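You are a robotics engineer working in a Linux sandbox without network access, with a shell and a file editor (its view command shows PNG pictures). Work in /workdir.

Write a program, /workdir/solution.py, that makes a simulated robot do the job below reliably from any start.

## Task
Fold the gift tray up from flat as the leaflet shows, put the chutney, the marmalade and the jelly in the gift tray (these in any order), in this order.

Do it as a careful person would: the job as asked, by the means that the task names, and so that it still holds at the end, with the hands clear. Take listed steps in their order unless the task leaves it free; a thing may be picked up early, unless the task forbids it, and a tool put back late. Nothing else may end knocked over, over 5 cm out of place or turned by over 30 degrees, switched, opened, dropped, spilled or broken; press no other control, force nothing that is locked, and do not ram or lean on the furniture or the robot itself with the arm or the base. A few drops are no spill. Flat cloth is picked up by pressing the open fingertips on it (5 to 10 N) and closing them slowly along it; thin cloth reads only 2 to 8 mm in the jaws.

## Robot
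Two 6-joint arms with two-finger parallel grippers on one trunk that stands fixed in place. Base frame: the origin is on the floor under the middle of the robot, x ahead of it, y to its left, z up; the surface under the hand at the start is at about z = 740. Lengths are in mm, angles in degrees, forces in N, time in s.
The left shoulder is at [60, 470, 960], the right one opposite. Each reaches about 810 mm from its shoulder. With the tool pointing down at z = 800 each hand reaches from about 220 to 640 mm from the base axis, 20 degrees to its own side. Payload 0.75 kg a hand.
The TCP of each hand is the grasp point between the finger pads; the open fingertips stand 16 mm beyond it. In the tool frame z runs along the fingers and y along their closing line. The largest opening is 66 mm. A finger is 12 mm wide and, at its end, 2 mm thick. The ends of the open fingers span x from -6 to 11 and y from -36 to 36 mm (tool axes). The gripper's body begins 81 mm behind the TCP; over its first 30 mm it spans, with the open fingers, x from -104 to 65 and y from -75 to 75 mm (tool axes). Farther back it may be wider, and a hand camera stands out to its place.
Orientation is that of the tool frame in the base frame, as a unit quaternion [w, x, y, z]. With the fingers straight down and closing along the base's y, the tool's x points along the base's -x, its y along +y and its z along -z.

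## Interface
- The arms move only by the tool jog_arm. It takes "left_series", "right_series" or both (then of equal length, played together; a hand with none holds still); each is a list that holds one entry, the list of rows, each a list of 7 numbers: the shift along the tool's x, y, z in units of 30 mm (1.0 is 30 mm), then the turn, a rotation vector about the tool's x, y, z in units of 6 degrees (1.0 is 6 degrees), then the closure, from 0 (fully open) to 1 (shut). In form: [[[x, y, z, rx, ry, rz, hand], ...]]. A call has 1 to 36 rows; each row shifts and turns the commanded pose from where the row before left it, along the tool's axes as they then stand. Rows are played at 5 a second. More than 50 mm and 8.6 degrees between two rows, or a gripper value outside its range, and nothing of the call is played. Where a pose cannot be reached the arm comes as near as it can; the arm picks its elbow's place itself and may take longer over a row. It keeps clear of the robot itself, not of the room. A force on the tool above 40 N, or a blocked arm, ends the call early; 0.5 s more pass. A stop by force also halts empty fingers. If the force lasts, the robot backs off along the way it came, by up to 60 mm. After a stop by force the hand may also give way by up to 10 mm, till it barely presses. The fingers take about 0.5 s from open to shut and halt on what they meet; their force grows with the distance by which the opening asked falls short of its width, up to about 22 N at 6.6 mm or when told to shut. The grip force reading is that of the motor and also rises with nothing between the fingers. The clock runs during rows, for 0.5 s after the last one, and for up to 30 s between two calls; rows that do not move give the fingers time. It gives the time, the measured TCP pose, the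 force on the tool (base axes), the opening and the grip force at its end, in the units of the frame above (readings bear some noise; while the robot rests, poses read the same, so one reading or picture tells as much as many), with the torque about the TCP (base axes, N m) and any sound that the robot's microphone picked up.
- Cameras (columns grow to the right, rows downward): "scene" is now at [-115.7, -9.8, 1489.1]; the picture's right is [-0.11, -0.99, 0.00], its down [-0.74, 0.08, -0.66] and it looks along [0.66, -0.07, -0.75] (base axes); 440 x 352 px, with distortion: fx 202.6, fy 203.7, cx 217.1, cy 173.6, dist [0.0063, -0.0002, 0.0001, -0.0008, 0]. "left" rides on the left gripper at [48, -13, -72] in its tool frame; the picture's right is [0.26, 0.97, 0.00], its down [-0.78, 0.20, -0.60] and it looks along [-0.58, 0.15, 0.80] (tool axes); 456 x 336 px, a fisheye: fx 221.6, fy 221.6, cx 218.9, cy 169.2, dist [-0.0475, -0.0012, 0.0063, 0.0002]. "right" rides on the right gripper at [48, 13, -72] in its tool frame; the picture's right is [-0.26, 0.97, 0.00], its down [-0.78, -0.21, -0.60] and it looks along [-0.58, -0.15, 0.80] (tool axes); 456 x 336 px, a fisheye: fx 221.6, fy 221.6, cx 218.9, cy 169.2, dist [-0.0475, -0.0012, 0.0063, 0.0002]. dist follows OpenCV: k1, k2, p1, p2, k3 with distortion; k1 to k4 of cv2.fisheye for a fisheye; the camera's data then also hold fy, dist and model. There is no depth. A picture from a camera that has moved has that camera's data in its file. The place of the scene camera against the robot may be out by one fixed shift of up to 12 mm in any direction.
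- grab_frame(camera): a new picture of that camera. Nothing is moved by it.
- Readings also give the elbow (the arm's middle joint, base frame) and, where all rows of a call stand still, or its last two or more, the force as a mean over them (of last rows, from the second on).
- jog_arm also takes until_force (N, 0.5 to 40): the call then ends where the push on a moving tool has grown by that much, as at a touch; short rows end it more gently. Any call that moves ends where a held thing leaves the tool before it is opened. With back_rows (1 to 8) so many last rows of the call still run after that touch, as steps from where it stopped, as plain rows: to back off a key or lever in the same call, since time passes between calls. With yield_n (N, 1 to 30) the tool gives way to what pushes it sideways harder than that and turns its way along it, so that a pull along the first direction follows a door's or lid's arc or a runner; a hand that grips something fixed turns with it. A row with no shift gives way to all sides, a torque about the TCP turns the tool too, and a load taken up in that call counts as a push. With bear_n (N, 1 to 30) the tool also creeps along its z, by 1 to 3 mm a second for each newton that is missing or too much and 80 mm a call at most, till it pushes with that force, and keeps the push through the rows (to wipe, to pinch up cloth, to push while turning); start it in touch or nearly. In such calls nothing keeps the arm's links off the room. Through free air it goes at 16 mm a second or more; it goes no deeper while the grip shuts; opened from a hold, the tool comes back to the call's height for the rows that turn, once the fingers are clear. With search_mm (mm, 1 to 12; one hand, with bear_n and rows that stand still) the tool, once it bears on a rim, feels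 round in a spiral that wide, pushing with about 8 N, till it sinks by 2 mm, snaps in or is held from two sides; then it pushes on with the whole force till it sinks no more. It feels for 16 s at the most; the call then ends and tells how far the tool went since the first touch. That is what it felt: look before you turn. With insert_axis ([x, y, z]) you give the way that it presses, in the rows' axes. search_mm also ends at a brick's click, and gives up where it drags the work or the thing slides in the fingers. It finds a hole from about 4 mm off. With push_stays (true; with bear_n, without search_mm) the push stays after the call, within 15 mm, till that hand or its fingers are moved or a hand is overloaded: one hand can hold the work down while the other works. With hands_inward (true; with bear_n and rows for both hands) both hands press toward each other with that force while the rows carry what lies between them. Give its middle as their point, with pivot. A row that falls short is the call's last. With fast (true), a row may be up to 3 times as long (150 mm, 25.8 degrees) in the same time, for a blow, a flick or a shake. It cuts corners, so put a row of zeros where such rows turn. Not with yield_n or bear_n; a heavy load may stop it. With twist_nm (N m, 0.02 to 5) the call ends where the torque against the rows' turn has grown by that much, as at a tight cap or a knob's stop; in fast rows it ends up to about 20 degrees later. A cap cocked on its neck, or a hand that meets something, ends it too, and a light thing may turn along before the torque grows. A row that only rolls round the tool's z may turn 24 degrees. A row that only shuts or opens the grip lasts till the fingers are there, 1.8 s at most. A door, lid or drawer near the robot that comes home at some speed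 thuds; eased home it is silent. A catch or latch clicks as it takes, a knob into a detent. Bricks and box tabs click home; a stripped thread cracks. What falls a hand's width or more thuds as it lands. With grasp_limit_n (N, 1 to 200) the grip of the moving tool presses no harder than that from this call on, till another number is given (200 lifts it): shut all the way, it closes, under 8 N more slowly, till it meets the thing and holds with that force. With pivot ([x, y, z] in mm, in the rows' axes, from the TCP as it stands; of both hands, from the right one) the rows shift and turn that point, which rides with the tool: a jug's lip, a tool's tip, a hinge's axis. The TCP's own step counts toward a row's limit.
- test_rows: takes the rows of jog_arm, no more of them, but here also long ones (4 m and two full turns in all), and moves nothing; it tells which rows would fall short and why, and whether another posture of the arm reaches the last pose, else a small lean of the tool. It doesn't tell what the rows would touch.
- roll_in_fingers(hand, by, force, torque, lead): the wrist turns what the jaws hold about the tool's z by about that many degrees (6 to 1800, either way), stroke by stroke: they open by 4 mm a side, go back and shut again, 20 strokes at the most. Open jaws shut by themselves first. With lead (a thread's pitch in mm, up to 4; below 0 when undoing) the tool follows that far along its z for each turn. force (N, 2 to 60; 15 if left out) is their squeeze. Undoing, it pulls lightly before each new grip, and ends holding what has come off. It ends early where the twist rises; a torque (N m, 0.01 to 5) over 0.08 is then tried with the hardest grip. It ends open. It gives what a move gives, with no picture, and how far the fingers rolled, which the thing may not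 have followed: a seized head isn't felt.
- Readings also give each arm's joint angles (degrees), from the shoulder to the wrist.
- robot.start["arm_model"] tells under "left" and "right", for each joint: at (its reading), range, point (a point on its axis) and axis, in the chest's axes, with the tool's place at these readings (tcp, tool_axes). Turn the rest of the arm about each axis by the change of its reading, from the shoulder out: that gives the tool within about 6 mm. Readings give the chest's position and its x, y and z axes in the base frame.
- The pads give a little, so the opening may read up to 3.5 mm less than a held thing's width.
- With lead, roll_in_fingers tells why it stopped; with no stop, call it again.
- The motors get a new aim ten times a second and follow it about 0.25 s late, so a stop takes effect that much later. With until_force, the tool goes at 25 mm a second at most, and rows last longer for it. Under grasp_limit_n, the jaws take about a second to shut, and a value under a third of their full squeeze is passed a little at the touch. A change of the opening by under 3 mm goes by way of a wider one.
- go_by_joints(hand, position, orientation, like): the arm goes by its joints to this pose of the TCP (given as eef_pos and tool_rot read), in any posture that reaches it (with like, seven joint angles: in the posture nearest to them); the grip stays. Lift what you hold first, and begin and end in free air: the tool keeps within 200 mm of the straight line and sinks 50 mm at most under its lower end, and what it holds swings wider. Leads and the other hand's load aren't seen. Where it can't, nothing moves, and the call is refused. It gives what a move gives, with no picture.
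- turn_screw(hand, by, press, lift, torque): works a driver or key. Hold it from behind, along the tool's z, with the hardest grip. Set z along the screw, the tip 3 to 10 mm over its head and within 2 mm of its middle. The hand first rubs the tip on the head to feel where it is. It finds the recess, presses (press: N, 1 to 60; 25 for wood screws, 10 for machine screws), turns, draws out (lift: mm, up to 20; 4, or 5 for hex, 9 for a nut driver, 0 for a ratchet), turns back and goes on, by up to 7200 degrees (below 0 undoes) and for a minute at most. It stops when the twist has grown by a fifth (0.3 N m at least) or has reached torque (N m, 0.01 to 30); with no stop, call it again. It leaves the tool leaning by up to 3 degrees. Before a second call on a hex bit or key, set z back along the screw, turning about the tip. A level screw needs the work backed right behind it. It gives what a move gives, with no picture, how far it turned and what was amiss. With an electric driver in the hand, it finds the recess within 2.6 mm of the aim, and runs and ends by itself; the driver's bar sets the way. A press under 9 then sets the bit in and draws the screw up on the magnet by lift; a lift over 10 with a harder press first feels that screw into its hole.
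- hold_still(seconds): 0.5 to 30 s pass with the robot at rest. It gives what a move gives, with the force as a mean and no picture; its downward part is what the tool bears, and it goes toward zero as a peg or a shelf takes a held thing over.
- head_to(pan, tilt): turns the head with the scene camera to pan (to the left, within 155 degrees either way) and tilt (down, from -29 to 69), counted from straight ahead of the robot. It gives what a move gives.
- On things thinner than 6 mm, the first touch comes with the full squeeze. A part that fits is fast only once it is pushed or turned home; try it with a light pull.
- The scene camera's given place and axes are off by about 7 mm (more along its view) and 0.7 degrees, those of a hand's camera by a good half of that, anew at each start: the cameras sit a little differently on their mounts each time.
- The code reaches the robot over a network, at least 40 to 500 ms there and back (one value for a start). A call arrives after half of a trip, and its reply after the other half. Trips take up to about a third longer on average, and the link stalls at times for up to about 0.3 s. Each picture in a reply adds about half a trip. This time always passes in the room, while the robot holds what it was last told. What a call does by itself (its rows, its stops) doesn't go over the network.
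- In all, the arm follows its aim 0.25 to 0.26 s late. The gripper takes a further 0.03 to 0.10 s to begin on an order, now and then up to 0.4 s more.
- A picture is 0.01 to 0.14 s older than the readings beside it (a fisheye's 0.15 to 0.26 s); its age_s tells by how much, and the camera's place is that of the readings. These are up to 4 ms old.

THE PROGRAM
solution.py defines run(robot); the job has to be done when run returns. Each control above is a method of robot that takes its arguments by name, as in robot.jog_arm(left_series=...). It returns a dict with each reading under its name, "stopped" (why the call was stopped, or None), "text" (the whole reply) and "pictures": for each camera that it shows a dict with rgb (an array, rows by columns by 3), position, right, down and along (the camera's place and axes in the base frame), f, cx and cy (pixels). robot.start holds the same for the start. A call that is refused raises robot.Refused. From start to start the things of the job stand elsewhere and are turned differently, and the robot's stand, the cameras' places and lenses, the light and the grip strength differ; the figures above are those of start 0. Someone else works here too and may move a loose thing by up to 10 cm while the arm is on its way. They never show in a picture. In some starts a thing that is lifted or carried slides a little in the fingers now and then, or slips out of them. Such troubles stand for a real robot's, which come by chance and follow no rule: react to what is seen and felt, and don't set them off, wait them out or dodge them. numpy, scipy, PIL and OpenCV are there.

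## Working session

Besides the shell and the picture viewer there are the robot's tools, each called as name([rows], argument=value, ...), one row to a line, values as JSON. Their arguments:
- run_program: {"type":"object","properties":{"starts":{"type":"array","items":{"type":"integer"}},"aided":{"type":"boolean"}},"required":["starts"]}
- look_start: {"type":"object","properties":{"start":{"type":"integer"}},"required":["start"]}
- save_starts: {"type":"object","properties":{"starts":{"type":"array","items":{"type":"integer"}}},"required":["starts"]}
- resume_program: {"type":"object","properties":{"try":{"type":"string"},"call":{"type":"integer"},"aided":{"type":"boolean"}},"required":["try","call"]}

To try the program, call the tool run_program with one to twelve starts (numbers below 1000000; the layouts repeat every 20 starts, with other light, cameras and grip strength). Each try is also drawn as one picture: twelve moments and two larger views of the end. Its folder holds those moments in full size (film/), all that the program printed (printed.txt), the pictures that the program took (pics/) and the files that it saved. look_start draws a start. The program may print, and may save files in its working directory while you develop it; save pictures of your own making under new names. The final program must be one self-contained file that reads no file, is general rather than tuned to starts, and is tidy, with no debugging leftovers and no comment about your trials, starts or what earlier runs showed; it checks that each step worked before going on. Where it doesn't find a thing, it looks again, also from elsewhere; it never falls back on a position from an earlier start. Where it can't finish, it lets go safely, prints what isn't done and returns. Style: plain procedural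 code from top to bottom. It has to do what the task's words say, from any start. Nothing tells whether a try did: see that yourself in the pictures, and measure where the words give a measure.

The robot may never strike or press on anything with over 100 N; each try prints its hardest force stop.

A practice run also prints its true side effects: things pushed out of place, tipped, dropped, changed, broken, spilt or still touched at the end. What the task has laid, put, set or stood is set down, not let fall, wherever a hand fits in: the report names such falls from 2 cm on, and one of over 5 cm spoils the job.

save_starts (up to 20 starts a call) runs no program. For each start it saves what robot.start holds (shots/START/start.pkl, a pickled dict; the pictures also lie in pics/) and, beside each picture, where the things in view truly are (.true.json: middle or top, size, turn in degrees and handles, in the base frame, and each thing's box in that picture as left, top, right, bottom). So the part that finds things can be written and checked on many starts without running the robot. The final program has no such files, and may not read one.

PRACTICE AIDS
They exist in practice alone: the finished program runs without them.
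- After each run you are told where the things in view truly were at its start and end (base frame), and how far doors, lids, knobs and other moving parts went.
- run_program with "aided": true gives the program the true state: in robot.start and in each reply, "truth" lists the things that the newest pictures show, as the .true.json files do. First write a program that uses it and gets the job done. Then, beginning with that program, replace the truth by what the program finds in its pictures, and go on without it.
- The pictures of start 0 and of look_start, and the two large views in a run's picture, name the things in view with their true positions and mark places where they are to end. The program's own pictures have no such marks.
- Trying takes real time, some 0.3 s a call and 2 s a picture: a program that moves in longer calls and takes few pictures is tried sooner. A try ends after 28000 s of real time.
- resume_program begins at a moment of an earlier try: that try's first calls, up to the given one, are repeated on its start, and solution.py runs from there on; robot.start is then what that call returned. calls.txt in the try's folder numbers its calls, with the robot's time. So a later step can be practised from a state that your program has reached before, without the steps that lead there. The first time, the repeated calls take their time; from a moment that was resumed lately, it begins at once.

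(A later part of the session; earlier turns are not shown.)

```bash
cd /workdir && grep -n "def roll_end" -A95 final.py | head -220
```

```text
1410:def roll_end(hand):
1411-    """Push the end wall up, roll the inner wall over the ears, pinch the two and push the tabs into their slots."""
1412-    sy = SIDE[hand]
1413-    hold(OTHER[hand], 0, -10 * sy, 16, lean_y=28)
1414-    hover(hand, *over_end(hand))
1415-    rest = vec(*[angle(name, sy) for name in END])
1416-    sprung_back = rest[1] + rest[2] > 40
1417-    for sx in SIGNS:
1418-        # The ear of a leaning wall stands too high for the rim to fold over it.
1419-        if sprung_back or angle("wall", sx) < 82:
1420-            nudge_wall(hand, sx)
1421-            hover(hand, *over_end(hand))
1422-    inward = -sy * world["axes"][:, 1]
1423-
1424-    def finger(out, z, gap=66, push=0 * UP, lean=0, **pace):
1425-        """A leg for the finger nearer to the tray's middle."""
1426-        R = facing(0, 0, sy * lean)
1427-        return to(at(0, sy * (HALF_LENGTH + out), z) + sy * gap / 2 * R[:, 1], R, gap, push, **pace)
1428-
1429-    def on_inner_wall(angles, along):
1430-        turns = np.radians(np.cumsum(angles))
1431-        return [WALL, RIM, along] @ np.c_[np.cos(turns), np.sin(turns)] + CARD / 2 * vec(np.sin(turns[2]), 1 - np.cos(turns[2]))
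1432-
1433-    if not sprung_back:
1434-        move(hand, finger(108, 75, 20, step=15), finger(108, 14, 20, step=12))
1435-        touch(hand, finger(108, 0, 20)["tip"], 0)
1436-        legs = [finger(*on_inner_wall([a, min(5, a / 5), min(5, a / 5)], INNER + 1) + [6.6, -14], 20 if a < 45 else 66,
1437-                       inward * min(3, 1.2 / np.sin(np.radians(a))), step=8) for a in np.linspace(10, 90, 17)]
1438-        legs += [finger(-24, 68, 66, inward, step=4.5), finger(-24, 52, 46, -4 * UP, step=4.5), finger(-25, 40, 35, -3 * UP, step=4.5)]
1439-    else:
1440-        # An end that has sprung back needs the other finger behind its outer wall, and its rim dragged down between the two.
1441-        z = np.clip(on_inner_wall(rest, 24)[1], 52, 62)
1442-        legs = [finger(50, 105, 36, lean=40), finger(50, z, 36, lean=40, step=12), finger(-20, z, 36, inward, 40, step=6),
1443-                finger(-13, 53, 18, inward, 38, rows=4), finger(-12, 36, 18, -23 * UP, 36, rows=6), to(rows=2),
1444-                to(push=-3 * UP, rows=3), finger(-25, 42, 33, inward - 3 * UP, 33, rows=3)]
1445-    world["clicks"] = 0
1446-    move(hand, *legs, finger(-26, 32, 28, -4 * UP, step=4.5), finger(-25, 15, 28, -2.5 * UP, step=4.5), to())
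1447-    for gap in (6.5, 5, 3):
1448-        # Closing on the way up lifts the tabs over the floor; sliding down pinched drags them into the slots.
1449-        move(hand, finger(-20, 17, 22, 2 * UP, rows=2), finger(-14, 22, 16, 4 * UP, rows=2), finger(-8, 26, 10, 4 * UP, rows=2), to())
1450-        if width(hand) > 16:
1451-            break
1452-        move(hand, to(gap=gap, push=0 * UP), to(rows=2))
1453-        move(hand, finger(-3 - gap / 2, 12, gap, -12 * UP, rows=6), to(rows=2))
1454-        rest_at(hand, finger(-3 - gap / 2, in_tray(true_pose(hand)[0])[2], gap)["tip"])
1455-        move(hand, to(push=0 * UP, rows=2), finger(-23, 18, 28, rows=3), finger(-25, 15, 28))
1456-        if world["clicks"]:
1457-            break
1458-    move(hand, finger(-30, 20, 40, rows=2), finger(-30, 60, 48, step=12))
1459-    if not world["clicks"]:
1460-        # The tabs may stick in their slots just short of the click.
1461-        expect(("outer", sy), 50, 54, 45)
1462-        press_rim(hand)
1463-    if world["clicks"]:
1464-        expect(("outer", sy), 90, 90, 90)
1465-
1466-
1467-def press_rim(hand):
1468-    """Press on the rim over both tabs, so that they go home."""
1469-    sy = SIDE[hand]
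1470-    R = within_reach(hand, at(0, 112 * sy, WALL), facing(-90 * sy))
1471-    hover(hand, at(0, 115 * sy, 75), R)
1472-    move(hand, to(at(0, 115 * sy, 56), step=7))
1473-    settle(hand)
1474-    move(hand, to(at(0, 115 * sy, 47), step=4), to(at(0, 115 * sy, 43), push=-18 * UP, rows=4), to(rows=2), to(at(0, 115 * sy, 60), push=0 * UP, rows=4))
1475-
1476-
1477-def seat_end(hand):
1478-    press_rim(hand)
1479-    world["seated"].add(SIDE[hand])
1480-
1481-
1482-# ---- The job
1483-
1484-def attempt(what, step):
1485-    """Try a step till it tells that it is done, looking round before each try."""
1486-    for tries in range(6):
1487-        try:
1488-            if tries:
1489-                let_go()
1490-            look_round()
1491-            if step(tries):
1492-                return
1493-            print(f"{what}: not done yet")
1494-        except (Trouble, world["robot"].Refused) as trouble:
1495-            print(f"{what}: {trouble}")
1496-    let_go()
1497-    raise Trouble(f"could not {what}")
1498-
1499-
1500-def fold(what, action, hand, creases, is_done):
1501-    """One step of the folding, checked by measuring these creases with this hand's camera."""
1502-    def step(tries):
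1503-        make_room()
1504-        if tries:
1505-            inspect(hand, creases)
```

run_program(starts=[321,324,326,328,329,330,332,335,336,337,338,343])

```text
start 321: the program ran to its end; ended at 765 s after 300 calls; force stops 0; side effects: none; picture: runs/081_start321/film.png
truly, at the start (base frame, mm): gift tray middle [450.0, -56.0, 741.0], turned -52.0 degrees; chutney middle [508.0, 376.0, 771.0], turned -123.0 degrees; gift tray inside top [454.0, -53.0, 743.0], turned -52.0 degrees; marmalade middle [412.0, -390.0, 771.0], turned 8.0 degrees; jelly middle [584.0, -380.0, 771.0], turned -107.0 degrees; gift tray front wall middle [386.0, -106.0, 741.0], turned to -0.0 degrees (shut 90.0, open 0.0); gift tray right front ear middle [475.0, -218.0, 741.0], turned to 0.0 degrees (shut 90.0, open 0.0); gift tray left front ear middle [299.0, 8.0, 741.0], turned to -0.0 degrees (shut 90.0, open 0.0); gift tray left inner wall middle [331.0, 98.0, 741.0], turned to -0.0 degrees (shut 90.0, open 0.0); gift tray left wall top middle [346.0, 78.0, 741.0], turned to -0.0 degrees (shut 90.0, open 0.0); gift tray left outer wall middle [362.0, 57.0, 741.0], turned to 0.0 degrees (shut 90.0, open 0.0); gift tray right outer wall middle [539.0, -169.0, 741.0], turned to 0.0 degrees (shut 90.0, open 0.0); gift tray left back ear middle [426.0, 106.0, 741.0], turned to 0.0 degrees (shut 90.0, open 0.0); gift tray right wall top middle [555.0, -189.0, 741.0], turned to -0.0 degrees (shut 90.0, open 0.0); gift tray right inner wall middle [570.0, -209.0, 741.0], turned to -0.0 degrees (shut 90.0, open 0.0); gift tray back wall middle [515.0, -6.0, 741.0], turned to -0.0 degrees (shut 90.0, open 0.0)
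truly, at the end (base frame, mm): gift tray middle [410.0, 2.0, 741.0], turned -86.0 degrees; chutney middle [406.0, 71.0, 774.0], turned -175.0 degrees; gift tray inside top [414.0, 2.0, 743.0], turned -86.0 degrees; marmalade middle [413.0, 7.0, 774.0], turned 48.0 degrees; jelly middle [418.0, -63.0, 774.0], turned -68.0 degrees; gift tray left wall top middle [401.0, 119.0, 786.0], turned to 90.9 degrees (shut 90.0, open 0.0); gift tray right wall top middle [418.0, -116.0, 786.0], turned to 89.2 degrees (shut 90.0, open 0.0); gift tray left front ear middle [367.0, 117.0, 763.0], turned to 89.5 degrees (shut 90.0, open 0.0); gift tray left outer wall middle [401.0, 123.0, 764.0], turned to 89.3 degrees (shut 90.0, open 0.0); gift tray right outer wall middle [418.0, -119.0, 764.0], turned to 89.3 degrees (shut 90.0, open 0.0); gift tray left inner wall middle [401.0, 116.0, 764.0], turned to 88.2 degrees (shut 90.0, open 0.0); gift tray right inner wall middle [418.0, -112.0, 764.0], turned to 89.9 degrees (shut 90.0, open 0.0); gift tray right back ear middle [453.0, -113.0, 764.0], turned to 89.5 degrees (shut 90.0, open 0.0)
truly, parts that move: gift tray front wall turns from 90 (shut) to 0 (open) degrees: -0 at the start, -0 to 160.2 on the way, 89 at the end; gift tray right front ear turns from 90 (shut) to 0 (open) degrees: 0 at the start, -76.2 to 160.2 on the way, 89.5 at the end; gift tray left front ear turns from 90 (shut) to 0 (open) degrees: -0 at the start, -76.2 to 172 on the way, 89.5 at the end; gift tray left inner wall turns from 90 (shut) to 0 (open) degrees: -0 at the start, -0 to 109.9 on the way, 88.2 at the end; gift tray left wall top turns from 90 (shut) to 0 (open) degrees: -0 at the start, -0 to 98.7 on the way, 90.9 at the end; gift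 tray left outer wall turns from 90 (shut) to 0 (open) degrees: 0 at the start, -0.1 to 90.5 on the way, 89.3 at the end; gift tray right outer wall turns from 90 (shut) to 0 (open) degrees: 0 at the start, 0 to 90 on the way, 89.3 at the end; gift tray left back ear turns from 90 (shut) to 0 (open) degrees: 0 at the start, -73.8 to 172 on the way, 89.5 at the end
The tray is folded and holds the three jars.

start 324: the program ran to its end; ended at 848 s after 328 calls; force stops 0; side effects: none; picture: runs/081_start324/film.png
truly, at the start (base frame, mm): gift tray middle [472.0, -29.0, 741.0], turned 74.0 degrees; chutney middle [328.0, 214.0, 771.0], turned 34.0 degrees; gift tray inside top [468.0, -27.0, 743.0], turned 74.0 degrees; marmalade middle [350.0, -242.0, 771.0], turned -160.0 degrees; jelly middle [558.0, -338.0, 771.0], turned -43.0 degrees; gift tray back wall middle [393.0, -7.0, 741.0], turned to -0.0 degrees (shut 90.0, open 0.0); gift tray right back ear middle [433.0, 131.0, 741.0], turned to -0.0 degrees (shut 90.0, open 0.0); gift tray right outer wall middle [510.0, 110.0, 741.0], turned to 0.0 degrees (shut 90.0, open 0.0); gift tray right wall top middle [517.0, 135.0, 741.0], turned to -0.0 degrees (shut 90.0, open 0.0); gift tray left inner wall middle [420.0, -216.0, 741.0], turned to -0.0 degrees (shut 90.0, open 0.0); gift tray right inner wall middle [524.0, 159.0, 741.0], turned to -0.0 degrees (shut 90.0, open 0.0); gift tray left wall top middle [426.0, -192.0, 741.0], turned to -0.0 degrees (shut 90.0, open 0.0); gift tray left back ear middle [356.0, -145.0, 741.0], turned to 0.0 degrees (shut 90.0, open 0.0); gift tray left outer wall middle [433.0, -167.0, 741.0], turned to 0.0 degrees (shut 90.0, open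 0.0); gift tray left front ear middle [511.0, -188.0, 741.0], turned to -0.0 degrees (shut 90.0, open 0.0); gift tray front wall middle [551.0, -50.0, 741.0], turned to -0.0 degrees (shut 90.0, open 0.0)
truly, at the end (base frame, mm): gift tray middle [407.0, 4.0, 741.0], turned 85.0 degrees; chutney middle [415.0, 69.0, 774.0], turned 14.0 degrees; gift tray inside top [403.0, 5.0, 743.0], turned 85.0 degrees; marmalade middle [407.0, -62.0, 774.0], turned -147.0 degrees; jelly middle [408.0, 3.0, 774.0], turned -4.0 degrees; gift tray right wall top middle [417.0, 122.0, 786.0], turned to 91.9 degrees (shut 90.0, open 0.0); gift tray right back ear middle [383.0, 124.0, 764.0], turned to 89.5 degrees (shut 90.0, open 0.0); gift tray left wall top middle [397.0, -113.0, 786.0], turned to 89.2 degrees (shut 90.0, open 0.0); gift tray right outer wall middle [418.0, 125.0, 764.0], turned to 89.3 degrees (shut 90.0, open 0.0); gift tray right inner wall middle [417.0, 118.0, 764.0], turned to 87.2 degrees (shut 90.0, open 0.0); gift tray left outer wall middle [396.0, -116.0, 764.0], turned to 89.3 degrees (shut 90.0, open 0.0); gift tray left inner wall middle [397.0, -109.0, 764.0], turned to 89.9 degrees (shut 90.0, open 0.0); gift tray right front ear middle [452.0, 118.0, 764.0], turned to 89.5 degrees (shut 90.0, open 0.0); gift tray left front ear middle [431.0, -116.0, 764.0], turned to 89.5 degrees (shut 90.0, open 0.0)
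truly, parts that move: gift tray back wall turns from 90 (shut) to 0 (open) degrees: -0 at the start, -0 to 160.6 on the way, 88.1 at the end; gift tray right back ear turns from 90 (shut) to 0 (open) degrees: -0 at the start, -77.7 to 167.4 on the way, 89.5 at the end; gift tray right outer wall turns from 90 (shut) to 0 (open) degrees: 0 at the start, 0 to 90.4 on the way, 89.3 at the end; gift tray right wall top turns from 90 (shut) to 0 (open) degrees: -0 at the start, -0 to 97.8 on the way, 91.9 at the end; gift tray left inner wall turns from 90 (shut) to 0 (open) degrees: -0 at the start, -0 to 108.1 on the way, 89.9 at the end; gift tray right inner wall turns from 90 (shut) to 0 (open) degrees: -0 at the start, -0 to 108.2 on the way, 87.2 at the end; gift tray left wall top turns from 90 (shut) to 0 (open) degrees: -0 at the start, -0.1 to 98.5 on the way, 89.2 at the end; gift tray left back ear turns from 90 (shut) to 0 (open) degrees: 0 at the start, -77.7 to 161.8 on the way, 89.5 at the end
The tray is folded and holds the three jars.

start 326: the program ran to its end; ended at 893 s after 379 calls; force stops 1, the hardest at 40 N; side effects: none; picture: runs/081_start326/film.png
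truly, at the start (base frame, mm): gift tray middle [388.0, 51.0, 741.0], turned 126.0 degrees; chutney middle [293.0, 298.0, 771.0], turned 166.0 degrees; gift tray inside top [385.0, 48.0, 743.0], turned 126.0 degrees; marmalade middle [549.0, -215.0, 771.0], turned 114.0 degrees; jelly middle [401.0, -390.0, 771.0], turned 1.0 degrees; gift tray right front ear middle [370.0, 214.0, 741.0], turned to 0.0 degrees (shut 90.0, open 0.0); gift tray left back ear middle [406.0, -112.0, 741.0], turned to 0.0 degrees (shut 90.0, open 0.0); gift tray front wall middle [454.0, 98.0, 741.0], turned to -0.0 degrees (shut 90.0, open 0.0); gift tray right outer wall middle [304.0, 167.0, 741.0], turned to 0.0 degrees (shut 90.0, open 0.0); gift tray right wall top middle [289.0, 188.0, 741.0], turned to -0.0 degrees (shut 90.0, open 0.0); gift tray right inner wall middle [274.0, 209.0, 741.0], turned to -0.0 degrees (shut 90.0, open 0.0); gift tray left wall top middle [487.0, -87.0, 741.0], turned to -0.0 degrees (shut 90.0, open 0.0); gift tray left inner wall middle [502.0, -107.0, 741.0], turned to -0.0 degrees (shut 90.0, open 0.0); gift tray left outer wall middle [472.0, -66.0, 741.0], turned to 0.0 degrees (shut 90.0, open 0.0); gift tray right back ear middle [239.0, 120.0, 741.0], turned to -0.0 degrees (shut 90.0, open 0.0); gift tray back wall middle [322.0, 3.0, 741.0], turned to -0.0 degrees (shut 90.0, open 0.0)
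truly, at the end (base frame, mm): gift tray middle [377.0, 8.0, 741.0], turned 95.0 degrees; chutney middle [376.0, 73.0, 774.0], turned 149.0 degrees; gift tray inside top [373.0, 8.0, 743.0], turned 95.0 degrees; marmalade middle [380.0, 6.0, 774.0], turned 137.0 degrees; jelly middle [388.0, -59.0, 774.0], turned 38.0 degrees; gift tray right wall top middle [367.0, 125.0, 787.0], turned to 88.4 degrees (shut 90.0, open 0.0); gift tray right outer wall middle [366.0, 129.0, 764.0], turned to 89.3 degrees (shut 90.0, open 0.0); gift tray right back ear middle [333.0, 122.0, 763.0], turned to 89.5 degrees (shut 90.0, open 0.0); gift tray right inner wall middle [367.0, 121.0, 765.0], turned to 90.7 degrees (shut 90.0, open 0.0); gift tray right front ear middle [401.0, 128.0, 764.0], turned to 89.5 degrees (shut 90.0, open 0.0); gift tray left wall top middle [388.0, -109.0, 786.0], turned to 92.0 degrees (shut 90.0, open 0.0); gift tray left outer wall middle [389.0, -113.0, 764.0], turned to 89.3 degrees (shut 90.0, open 0.0); gift tray left inner wall middle [388.0, -105.0, 764.0], turned to 87.1 degrees (shut 90.0, open 0.0); gift tray left front ear middle [423.0, -106.0, 764.0], turned to 89.5 degrees (shut 90.0, open 0.0)
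truly, parts that move: gift tray right front ear turns from 90 (shut) to 0 (open) degrees: 0 at the start, -73.4 to 172 on the way, 89.5 at the end; gift tray left back ear turns from 90 (shut) to 0 (open) degrees: 0 at the start, -73.9 to 166.7 on the way, 89.5 at the end; gift tray front wall turns from 90 (shut) to 0 (open) degrees: -0 at the start, -0 to 160 on the way, 86.3 at the end; gift tray right outer wall turns from 90 (shut) to 0 (open) degrees: 0 at the start, 0 to 90.5 on the way, 89.3 at the end; gift tray right wall top turns from 90 (shut) to 0 (open) degrees: -0 at the start, -0 to 97.4 on the way, 88.4 at the end; gift tray right inner wall turns from 90 (shut) to 0 (open) degrees: -0 at the start, -0 to 108.9 on the way, 90.7 at the end; gift tray left wall top turns from 90 (shut) to 0 (open) degrees: -0 at the start, -0 to 98.6 on the way, 92 at the end; gift tray left inner wall turns from 90 (shut) to 0 (open) degrees: -0 at the start, -0.1 to 110.4 on the way, 87.1 at the end
raise the far wall: stopped in row 18 (right hand): the force on the tool passed its limit at 40 N (the readings are from after the stop); the commanded pose is now the measured one
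The tray is folded and holds the three jars.

start 328: the program ran to its end; ended at 841 s after 325 calls; force stops 0; side effects: none; picture: runs/081_start328/film.png
truly, at the start (base frame, mm): gift tray middle [487.0, -44.0, 741.0], turned 97.0 degrees; chutney middle [372.0, 349.0, 771.0], turned 8.0 degrees; gift tray inside top [483.0, -44.0, 743.0], turned 97.0 degrees; marmalade middle [537.0, -311.0, 771.0], turned 26.0 degrees; jelly middle [322.0, -186.0, 771.0], turned -89.0 degrees; gift tray right back ear middle [390.0, 88.0, 741.0], turned to -0.0 degrees (shut 90.0, open 0.0); gift tray left back ear middle [425.0, -195.0, 741.0], turned to 0.0 degrees (shut 90.0, open 0.0); gift tray right outer wall middle [469.0, 99.0, 741.0], turned to 0.0 degrees (shut 90.0, open 0.0); gift tray right wall top middle [466.0, 124.0, 741.0], turned to -0.0 degrees (shut 90.0, open 0.0); gift tray right inner wall middle [463.0, 150.0, 741.0], turned to -0.0 degrees (shut 90.0, open 0.0); gift tray back wall middle [406.0, -54.0, 741.0], turned to -0.0 degrees (shut 90.0, open 0.0); gift tray left outer wall middle [505.0, -186.0, 741.0], turned to 0.0 degrees (shut 90.0, open 0.0); gift tray left wall top middle [508.0, -212.0, 741.0], turned to -0.0 degrees (shut 90.0, open 0.0); gift tray left inner wall middle [511.0, -237.0, 741.0], turned to -0.0 degrees (shut 90.0, open 0.0); gift tray right front ear middle [549.0, 108.0, 741.0], turned to 0.0 degrees (shut 90.0, open 0.0); gift tray left front ear middle [584.0, -176.0, 741.0], turned to -0.0 degrees (shut 90.0, open 0.0)
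truly, at the end (base frame, mm): gift tray middle [397.0, 6.0, 741.0], turned 94.0 degrees; chutney middle [395.0, 72.0, 774.0], turned -19.0 degrees; gift tray inside top [393.0, 6.0, 743.0], turned 94.0 degrees; marmalade middle [404.0, -61.0, 774.0], turned 54.0 degrees; jelly middle [400.0, 8.0, 774.0], turned -53.0 degrees; gift tray right wall top middle [390.0, 123.0, 786.0], turned to 93.8 degrees (shut 90.0, open 0.0); gift tray left wall top middle [405.0, -112.0, 786.0], turned to 90.7 degrees (shut 90.0, open 0.0); gift tray right back ear middle [357.0, 121.0, 763.0], turned to 89.5 degrees (shut 90.0, open 0.0); gift tray right outer wall middle [390.0, 127.0, 764.0], turned to 89.4 degrees (shut 90.0, open 0.0); gift tray left outer wall middle [405.0, -115.0, 764.0], turned to 89.3 degrees (shut 90.0, open 0.0); gift tray right inner wall middle [390.0, 120.0, 764.0], turned to 85.3 degrees (shut 90.0, open 0.0); gift tray left inner wall middle [404.0, -108.0, 764.0], turned to 88.4 degrees (shut 90.0, open 0.0); gift tray left front ear middle [439.0, -109.0, 764.0], turned to 89.5 degrees (shut 90.0, open 0.0)
truly, parts that move: gift tray right back ear turns from 90 (shut) to 0 (open) degrees: -0 at the start, -76.3 to 167.1 on the way, 89.5 at the end; gift tray left back ear turns from 90 (shut) to 0 (open) degrees: 0 at the start, -76.3 to 163.7 on the way, 89.5 at the end; gift tray right outer wall turns from 90 (shut) to 0 (open) degrees: 0 at the start, -0.1 to 90.6 on the way, 89.4 at the end; gift tray right wall top turns from 90 (shut) to 0 (open) degrees: -0 at the start, -0 to 99.2 on the way, 93.8 at the end; gift tray right inner wall turns from 90 (shut) to 0 (open) degrees: -0 at the start, -0 to 110 on the way, 85.3 at the end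; gift tray back wall turns from 90 (shut) to 0 (open) degrees: -0 at the start, -0 to 160.3 on the way, 89.7 at the end; gift tray left outer wall turns from 90 (shut) to 0 (open) degrees: 0 at the start, 0 to 90.5 on the way, 89.3 at the end; gift tray left wall top turns from 90 (shut) to 0 (open) degrees: -0 at the start, -0 to 99.1 on the way, 90.7 at the end
The tray is folded and holds the three jars.

start 329: the program ran to its end; ended at 848 s after 326 calls; force stops 0; side effects: none; picture: runs/081_start329/film.png
truly, at the start (base frame, mm): gift tray middle [414.0, -152.0, 741.0], turned -87.0 degrees; chutney middle [370.0, 199.0, 771.0], turned -56.0 degrees; gift tray inside top [418.0, -152.0, 743.0], turned -87.0 degrees; marmalade middle [429.0, -459.0, 771.0], turned -95.0 degrees; jelly middle [551.0, -465.0, 771.0], turned -159.0 degrees; gift tray left front ear middle [326.0, -14.0, 741.0], turned to -0.0 degrees (shut 90.0, open 0.0); gift tray left wall top middle [404.0, 17.0, 741.0], turned to -0.0 degrees (shut 90.0, open 0.0); gift tray left inner wall middle [403.0, 42.0, 741.0], turned to -0.0 degrees (shut 90.0, open 0.0); gift tray left outer wall middle [406.0, -9.0, 741.0], turned to 0.0 degrees (shut 90.0, open 0.0); gift tray right front ear middle [341.0, -300.0, 741.0], turned to 0.0 degrees (shut 90.0, open 0.0); gift tray right inner wall middle [424.0, -347.0, 741.0], turned to -0.0 degrees (shut 90.0, open 0.0); gift tray right wall top middle [423.0, -322.0, 741.0], turned to -0.0 degrees (shut 90.0, open 0.0); gift tray right outer wall middle [421.0, -296.0, 741.0], turned to 0.0 degrees (shut 90.0, open 0.0); gift tray front wall middle [332.0, -157.0, 741.0], turned to -0.0 degrees (shut 90.0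, open 0.0); gift tray left back ear middle [486.0, -5.0, 741.0], turned to 0.0 degrees (shut 90.0, open 0.0); gift tray right back ear middle [502.0, -291.0, 741.0], turned to -0.0 degrees (shut 90.0, open 0.0)
truly, at the end (base frame, mm): gift tray middle [383.0, 6.0, 741.0], turned -90.0 degrees; chutney middle [385.0, 68.0, 774.0], turned -89.0 degrees; gift tray inside top [387.0, 6.0, 743.0], turned -90.0 degrees; marmalade middle [383.0, 7.0, 774.0], turned -43.0 degrees; jelly middle [386.0, -62.0, 774.0], turned -111.0 degrees; gift tray left wall top middle [383.0, 123.0, 786.0], turned to 89.0 degrees (shut 90.0, open 0.0); gift tray left front ear middle [349.0, 123.0, 763.0], turned to 89.5 degrees (shut 90.0, open 0.0); gift tray left outer wall middle [383.0, 127.0, 764.0], turned to 89.3 degrees (shut 90.0, open 0.0); gift tray right wall top middle [383.0, -112.0, 786.0], turned to 89.4 degrees (shut 90.0, open 0.0); gift tray left inner wall middle [383.0, 120.0, 764.0], turned to 90.1 degrees (shut 90.0, open 0.0); gift tray left back ear middle [417.0, 123.0, 763.0], turned to 89.5 degrees (shut 90.0, open 0.0); gift tray right outer wall middle [383.0, -115.0, 764.0], turned to 89.3 degrees (shut 90.0, open 0.0); gift tray right inner wall middle [383.0, -108.0, 764.0], turned to 89.7 degrees (shut 90.0, open 0.0); gift tray right back ear middle [417.0, -112.0, 763.0], turned to 89.5 degrees (shut 90.0, open 0.0)
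truly, parts that move: gift tray left front ear turns from 90 (shut) to 0 (open) degrees: -0 at the start, -77.2 to 165.8 on the way, 89.5 at the end; gift tray left wall top turns from 90 (shut) to 0 (open) degrees: -0 at the start, -0.3 to 98.3 on the way, 89 at the end; gift tray left inner wall turns from 90 (shut) to 0 (open) degrees: -0 at the start, -0 to 110.2 on the way, 90.1 at the end; gift tray left outer wall turns from 90 (shut) to 0 (open) degrees: 0 at the start, 0 to 90 on the way, 89.3 at the end; gift tray right front ear turns from 90 (shut) to 0 (open) degrees: 0 at the start, -77.2 to 166 on the way, 89.5 at the end; gift tray right inner wall turns from 90 (shut) to 0 (open) degrees: -0 at the start, -0 to 109.3 on the way, 89.7 at the end; gift tray right wall top turns from 90 (shut) to 0 (open) degrees: -0 at the start, -0 to 99.1 on the way, 89.4 at the end; gift tray right outer wall turns from 90 (shut) to 0 (open) degrees: 0 at the start, 0 to 90.4 on the way, 89.3 at the end
The tray is folded and holds the three jars.

start 330: the program ran to its end; ended at 944 s after 379 calls; force stops 2, the hardest at 40 N; side effects: none; picture: runs/081_start330/film.png
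truly, at the start (base frame, mm): gift tray middle [427.0, -18.0, 741.0], turned -121.0 degrees; chutney middle [395.0, 347.0, 771.0], turned 119.0 degrees; gift tray inside top [431.0, -20.0, 743.0], turned -121.0 degrees; marmalade middle [583.0, -239.0, 771.0], turned 40.0 degrees; jelly middle [357.0, -342.0, 771.0], turned 119.0 degrees; gift tray right back ear middle [421.0, -181.0, 741.0], turned to -0.0 degrees (shut 90.0, open 0.0); gift tray right inner wall middle [326.0, -184.0, 741.0], turned to -0.0 degrees (shut 90.0, open 0.0); gift tray right wall top middle [339.0, -162.0, 741.0], turned to -0.0 degrees (shut 90.0, open 0.0); gift tray right outer wall middle [353.0, -140.0, 741.0], turned to 0.0 degrees (shut 90.0, open 0.0); gift tray front wall middle [358.0, 25.0, 741.0], turned to -0.0 degrees (shut 90.0, open 0.0); gift tray left front ear middle [434.0, 146.0, 741.0], turned to -0.0 degrees (shut 90.0, open 0.0); gift tray right front ear middle [284.0, -98.0, 741.0], turned to 0.0 degrees (shut 90.0, open 0.0); gift tray left outer wall middle [502.0, 105.0, 741.0], turned to 0.0 degrees (shut 90.0, open 0.0); gift tray back wall middle [497.0, -60.0, 741.0], turned to -0.0 degrees (shut 90.0, open 0.0); gift tray left wall top middle [516.0, 127.0, 741.0], turned to -0.0 degrees (shut 90.0, open 0.0); gift tray left inner wall middle [529.0, 149.0, 741.0], turned to -0.0 degrees (shut 90.0, open 0.0)
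truly, at the end (base frame, mm): gift tray middle [379.0, -5.0, 741.0], turned -92.0 degrees; chutney middle [380.0, 62.0, 774.0], turned 69.0 degrees; gift tray inside top [383.0, -5.0, 743.0], turned -92.0 degrees; marmalade middle [381.0, -6.0, 774.0], turned 69.0 degrees; jelly middle [378.0, -74.0, 774.0], turned 146.0 degrees; gift tray right wall top middle [375.0, -123.0, 786.0], turned to 89.7 degrees (shut 90.0, open 0.0); gift tray right outer wall middle [375.0, -126.0, 764.0], turned to 89.3 degrees (shut 90.0, open 0.0); gift tray left wall top middle [383.0, 113.0, 786.0], turned to 91.8 degrees (shut 90.0, open 0.0); gift tray right inner wall middle [375.0, -119.0, 764.0], turned to 89.4 degrees (shut 90.0, open 0.0); gift tray right back ear middle [410.0, -124.0, 764.0], turned to 89.5 degrees (shut 90.0, open 0.0); gift tray left front ear middle [349.0, 114.0, 763.0], turned to 89.5 degrees (shut 90.0, open 0.0); gift tray left outer wall middle [383.0, 116.0, 764.0], turned to 89.3 degrees (shut 90.0, open 0.0); gift tray left inner wall middle [383.0, 109.0, 764.0], turned to 87.3 degrees (shut 90.0, open 0.0); gift tray left back ear middle [418.0, 111.0, 764.0], turned to 89.5 degrees (shut 90.0, open 0.0)
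truly, parts that move: gift tray right back ear turns from 90 (shut) to 0 (open) degrees: -0 at the start, -70.5 to 172 on the way, 89.5 at the end; gift tray right inner wall turns from 90 (shut) to 0 (open) degrees: -0 at the start, -0.1 to 102 on the way, 89.4 at the end; gift tray right wall top turns from 90 (shut) to 0 (open) degrees: -0 at the start, -0.1 to 98.6 on the way, 89.7 at the end; gift tray right outer wall turns from 90 (shut) to 0 (open) degrees: 0 at the start, 0 to 90.5 on the way, 89.3 at the end; gift tray front wall turns from 90 (shut) to 0 (open) degrees: -0 at the start, -0 to 160 on the way, 88.9 at the end; gift tray left front ear turns from 90 (shut) to 0 (open) degrees: -0 at the start, -75.6 to 166.3 on the way, 89.5 at the end; gift tray right front ear turns from 90 (shut) to 0 (open) degrees: 0 at the start, -75.6 to 161.2 on the way, 89.5 at the end; gift tray left outer wall turns from 90 (shut) to 0 (open) degrees: 0 at the start, 0 to 90.6 on the way, 89.3 at the end
raise the far wall: stopped in row 28 (right hand): the force on the tool passed its limit at 40 N (the readings are from after the stop); the commanded pose is now the measured one
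raise the near wall: stopped in row 8 (right hand): the force on the tool passed its limit at 40 N (the readings are from after the stop); the commanded pose is now the measured one
The tray is folded and holds the three jars.

start 332: the program ran to its end; ended at 848 s after 347 calls; force stops 0; side effects: none; picture: runs/081_start332/film.png
truly, at the start (base frame, mm): gift tray middle [406.0, 22.0, 741.0], turned 86.0 degrees; chutney middle [444.0, 457.0, 771.0], turned -142.0 degrees; gift tray inside top [402.0, 22.0, 743.0], turned 86.0 degrees; marmalade middle [474.0, -204.0, 771.0], turned -97.0 degrees; jelly middle [297.0, -174.0, 771.0], turned -104.0 degrees; gift tray left inner wall middle [391.0, -172.0, 741.0], turned to -0.0 degrees (shut 90.0, open 0.0); gift tray left wall top middle [393.0, -147.0, 741.0], turned to -0.0 degrees (shut 90.0, open 0.0); gift tray left outer wall middle [395.0, -121.0, 741.0], turned to 0.0 degrees (shut 90.0, open 0.0); gift tray left back ear middle [315.0, -115.0, 741.0], turned to 0.0 degrees (shut 90.0, open 0.0); gift tray left front ear middle [475.0, -127.0, 741.0], turned to -0.0 degrees (shut 90.0, open 0.0); gift tray right back ear middle [336.0, 170.0, 741.0], turned to -0.0 degrees (shut 90.0, open 0.0); gift tray back wall middle [324.0, 28.0, 741.0], turned to -0.0 degrees (shut 90.0, open 0.0); gift tray front wall middle [487.0, 16.0, 741.0], turned to -0.0 degrees (shut 90.0, open 0.0); gift tray right outer wall middle [417.0, 165.0, 741.0], turned to 0.0 degrees (shut 90.0, open 0.0); gift tray right wall top middle [419.0, 191.0, 741.0], turned to -0.0 degrees (shut 90.0, open 0.0); gift tray right inner wall middle [420.0, 216.0, 741.0], turned to -0.0 degrees (shut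 90.0, open 0.0)
truly, at the end (base frame, mm): gift tray middle [395.0, 3.0, 741.0], turned 88.0 degrees; chutney middle [398.0, 69.0, 774.0], turned 156.0 degrees; gift tray inside top [391.0, 3.0, 743.0], turned 88.0 degrees; marmalade middle [396.0, 5.0, 774.0], turned -78.0 degrees; jelly middle [393.0, -64.0, 774.0], turned -105.0 degrees; gift tray right wall top middle [399.0, 121.0, 786.0], turned to 93.3 degrees (shut 90.0, open 0.0); gift tray left wall top middle [390.0, -115.0, 787.0], turned to 89.0 degrees (shut 90.0, open 0.0); gift tray right outer wall middle [399.0, 124.0, 764.0], turned to 89.3 degrees (shut 90.0, open 0.0); gift tray left outer wall middle [390.0, -118.0, 764.0], turned to 89.3 degrees (shut 90.0, open 0.0); gift tray right inner wall middle [399.0, 117.0, 764.0], turned to 85.8 degrees (shut 90.0, open 0.0); gift tray left inner wall middle [391.0, -111.0, 764.0], turned to 90.1 degrees (shut 90.0, open 0.0); gift tray right front ear middle [434.0, 119.0, 764.0], turned to 89.5 degrees (shut 90.0, open 0.0); gift tray left front ear middle [425.0, -116.0, 764.0], turned to 89.5 degrees (shut 90.0, open 0.0)
truly, parts that move: gift tray left inner wall turns from 90 (shut) to 0 (open) degrees: -0 at the start, -0 to 109.2 on the way, 90.1 at the end; gift tray left wall top turns from 90 (shut) to 0 (open) degrees: -0 at the start, -0 to 98.5 on the way, 89 at the end; gift tray left outer wall turns from 90 (shut) to 0 (open) degrees: 0 at the start, 0 to 90.5 on the way, 89.3 at the end; gift tray left back ear turns from 90 (shut) to 0 (open) degrees: 0 at the start, -78.9 to 161.5 on the way, 89.5 at the end; gift tray left front ear turns from 90 (shut) to 0 (open) degrees: -0 at the start, -75.4 to 172 on the way, 89.5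 at the end; gift tray right back ear turns from 90 (shut) to 0 (open) degrees: -0 at the start, -78.9 to 171.2 on the way, 89.5 at the end; gift tray back wall turns from 90 (shut) to 0 (open) degrees: -0 at the start, -0.1 to 161 on the way, 89.1 at the end; gift tray front wall turns from 90 (shut) to 0 (open) degrees: -0 at the start, -0 to 160 on the way, 86.2 at the end
loosen the far wall: not done yet
The tray is folded and holds the three jars.

start 335: the program ran to its end; ended at 1055 s after 437 calls; force stops 3, the hardest at 40 N; side effects: none; picture: runs/081_start335/film.png
truly, at the start (base frame, mm): gift tray middle [392.0, -14.0, 741.0], turned -107.0 degrees; chutney middle [304.0, 237.0, 771.0], turned -129.0 degrees; gift tray inside top [396.0, -16.0, 743.0], turned -107.0 degrees; marmalade middle [354.0, -274.0, 771.0], turned 20.0 degrees; jelly middle [582.0, -399.0, 771.0], turned 78.0 degrees; gift tray left front ear middle [359.0, 146.0, 741.0], turned to -0.0 degrees (shut 90.0, open 0.0); gift tray right inner wall middle [334.0, -200.0, 741.0], turned to -0.0 degrees (shut 90.0, open 0.0); gift tray right wall top middle [341.0, -176.0, 741.0], turned to -0.0 degrees (shut 90.0, open 0.0); gift tray right outer wall middle [349.0, -151.0, 741.0], turned to 0.0 degrees (shut 90.0, open 0.0); gift tray left outer wall middle [435.0, 122.0, 741.0], turned to 0.0 degrees (shut 90.0, open 0.0); gift tray front wall middle [314.0, 10.0, 741.0], turned to -0.0 degrees (shut 90.0, open 0.0); gift tray right back ear middle [426.0, -175.0, 741.0], turned to -0.0 degrees (shut 90.0, open 0.0); gift tray left wall top middle [443.0, 147.0, 741.0], turned to -0.0 degrees (shut 90.0, open 0.0); gift tray left inner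 wall middle [451.0, 171.0, 741.0], turned to -0.0 degrees (shut 90.0, open 0.0); gift tray right front ear middle [273.0, -127.0, 741.0], turned to 0.0 degrees (shut 90.0, open 0.0); gift tray left back ear middle [512.0, 98.0, 741.0], turned to 0.0 degrees (shut 90.0, open 0.0)
truly, at the end (base frame, mm): gift tray middle [373.0, 2.0, 741.0], turned -89.0 degrees; chutney middle [373.0, 68.0, 774.0], turned -135.0 degrees; gift tray inside top [377.0, 2.0, 743.0], turned -89.0 degrees; marmalade middle [373.0, 1.0, 774.0], turned 47.0 degrees; jelly middle [373.0, -64.0, 774.0], turned 122.0 degrees; gift tray left wall top middle [371.0, 119.0, 786.0], turned to 90.7 degrees (shut 90.0, open 0.0); gift tray right wall top middle [375.0, -116.0, 786.0], turned to 90.3 degrees (shut 90.0, open 0.0); gift tray left front ear middle [337.0, 119.0, 763.0], turned to 89.5 degrees (shut 90.0, open 0.0); gift tray left outer wall middle [371.0, 123.0, 764.0], turned to 89.3 degrees (shut 90.0, open 0.0); gift tray right outer wall middle [375.0, -119.0, 764.0], turned to 89.3 degrees (shut 90.0, open 0.0); gift tray left inner wall middle [371.0, 115.0, 764.0], turned to 88.4 degrees (shut 90.0, open 0.0); gift tray right inner wall middle [375.0, -112.0, 764.0], turned to 88.8 degrees (shut 90.0, open 0.0); gift tray left back ear middle [406.0, 120.0, 764.0], turned to 89.5 degrees (shut 90.0, open 0.0); gift tray right back ear middle [410.0, -115.0, 764.0], turned to 89.5 degrees (shut 90.0, open 0.0)
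truly, parts that move: gift tray left front ear turns from 90 (shut) to 0 (open) degrees: -0 at the start, -77.9 to 166.3 on the way, 89.5 at the end; gift tray right inner wall turns from 90 (shut) to 0 (open) degrees: -0 at the start, -0.1 to 109.9 on the way, 88.8 at the end; gift tray right wall top turns from 90 (shut) to 0 (open) degrees: -0 at the start, -0.1 to 98.4 on the way, 90.3 at the end; gift tray right outer wall turns from 90 (shut) to 0 (open) degrees: 0 at the start, 0 to 90.2 on the way, 89.3 at the end; gift tray left outer wall turns from 90 (shut) to 0 (open) degrees: 0 at the start, 0 to 90.6 on the way, 89.3 at the end; gift tray front wall turns from 90 (shut) to 0 (open) degrees: -0 at the start, -0 to 160.7 on the way, 88.9 at the end; gift tray right back ear turns from 90 (shut) to 0 (open) degrees: -0 at the start, -74.6 to 172 on the way, 89.5 at the end; gift tray left wall top turns from 90 (shut) to 0 (open) degrees: -0 at the start, -0 to 98.5 on the way, 90.7 at the end
raise the far wall: stopped in row 28 (right hand): the force on the tool passed its limit at 40 N (the readings are from after the stop); the commanded pose is now the measured one
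fold the right ears in: stopped in row 3 (right hand): the force on the tool passed its limit at 40 N (the readings are from after the stop); the commanded pose is now the measured one
fold the right ears in: stopped in row 3 (right hand): the force on the tool passed its limit at 40 N (the readings are from after the stop); the commanded pose is now the measured one
put the jelly in: not done yet
The tray is folded and holds the three jars.

start 336: the program ran to its end; ended at 815 s after 333 calls; force stops 0; side effects: none; picture: runs/081_start336/film.png
truly, at the start (base frame, mm): gift tray middle [479.0, -101.0, 741.0], turned -90.0 degrees; chutney middle [476.0, 433.0, 771.0], turned 82.0 degrees; gift tray inside top [483.0, -101.0, 743.0], turned -90.0 degrees; marmalade middle [663.0, -235.0, 771.0], turned 56.0 degrees; jelly middle [519.0, -345.0, 771.0], turned 169.0 degrees; gift tray right inner wall middle [477.0, -295.0, 741.0], turned to -0.0 degrees (shut 90.0, open 0.0); gift tray right wall top middle [478.0, -270.0, 741.0], turned to -0.0 degrees (shut 90.0, open 0.0); gift tray right outer wall middle [478.0, -244.0, 741.0], turned to 0.0 degrees (shut 90.0, open 0.0); gift tray right front ear middle [397.0, -243.0, 741.0], turned to 0.0 degrees (shut 90.0, open 0.0); gift tray right back ear middle [558.0, -244.0, 741.0], turned to -0.0 degrees (shut 90.0, open 0.0); gift tray left front ear middle [399.0, 43.0, 741.0], turned to -0.0 degrees (shut 90.0, open 0.0); gift tray left inner wall middle [480.0, 94.0, 741.0], turned to -0.0 degrees (shut 90.0, open 0.0); gift tray left wall top middle [479.0, 69.0, 741.0], turned to -0.0 degrees (shut 90.0, open 0.0); gift tray left outer wall middle [479.0, 43.0, 741.0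], turned to 0.0 degrees (shut 90.0, open 0.0); gift tray front wall middle [397.0, -100.0, 741.0], turned to -0.0 degrees (shut 90.0, open 0.0); gift tray back wall middle [560.0, -101.0, 741.0], turned to -0.0 degrees (shut 90.0, open 0.0)
truly, at the end (base frame, mm): gift tray middle [426.0, 17.0, 741.0], turned -90.0 degrees; chutney middle [425.0, 81.0, 774.0], turned 10.0 degrees; gift tray inside top [430.0, 17.0, 743.0], turned -90.0 degrees; marmalade middle [426.0, 17.0, 774.0], turned 84.0 degrees; jelly middle [426.0, -49.0, 774.0], turned -145.0 degrees; gift tray left wall top middle [426.0, 135.0, 786.0], turned to 91.4 degrees (shut 90.0, open 0.0); gift tray left front ear middle [393.0, 135.0, 763.0], turned to 89.5 degrees (shut 90.0, open 0.0); gift tray left outer wall middle [426.0, 138.0, 764.0], turned to 89.3 degrees (shut 90.0, open 0.0); gift tray left inner wall middle [426.0, 131.0, 764.0], turned to 87.7 degrees (shut 90.0, open 0.0); gift tray right wall top middle [425.0, -100.0, 786.0], turned to 89.2 degrees (shut 90.0, open 0.0); gift tray right outer wall middle [425.0, -104.0, 764.0], turned to 89.3 degrees (shut 90.0, open 0.0); gift tray right inner wall middle [425.0, -96.0, 764.0], turned to 89.8 degrees (shut 90.0, open 0.0); gift tray right back ear middle [460.0, -100.0, 764.0], turned to 89.5 degrees (shut 90.0, open 0.0)
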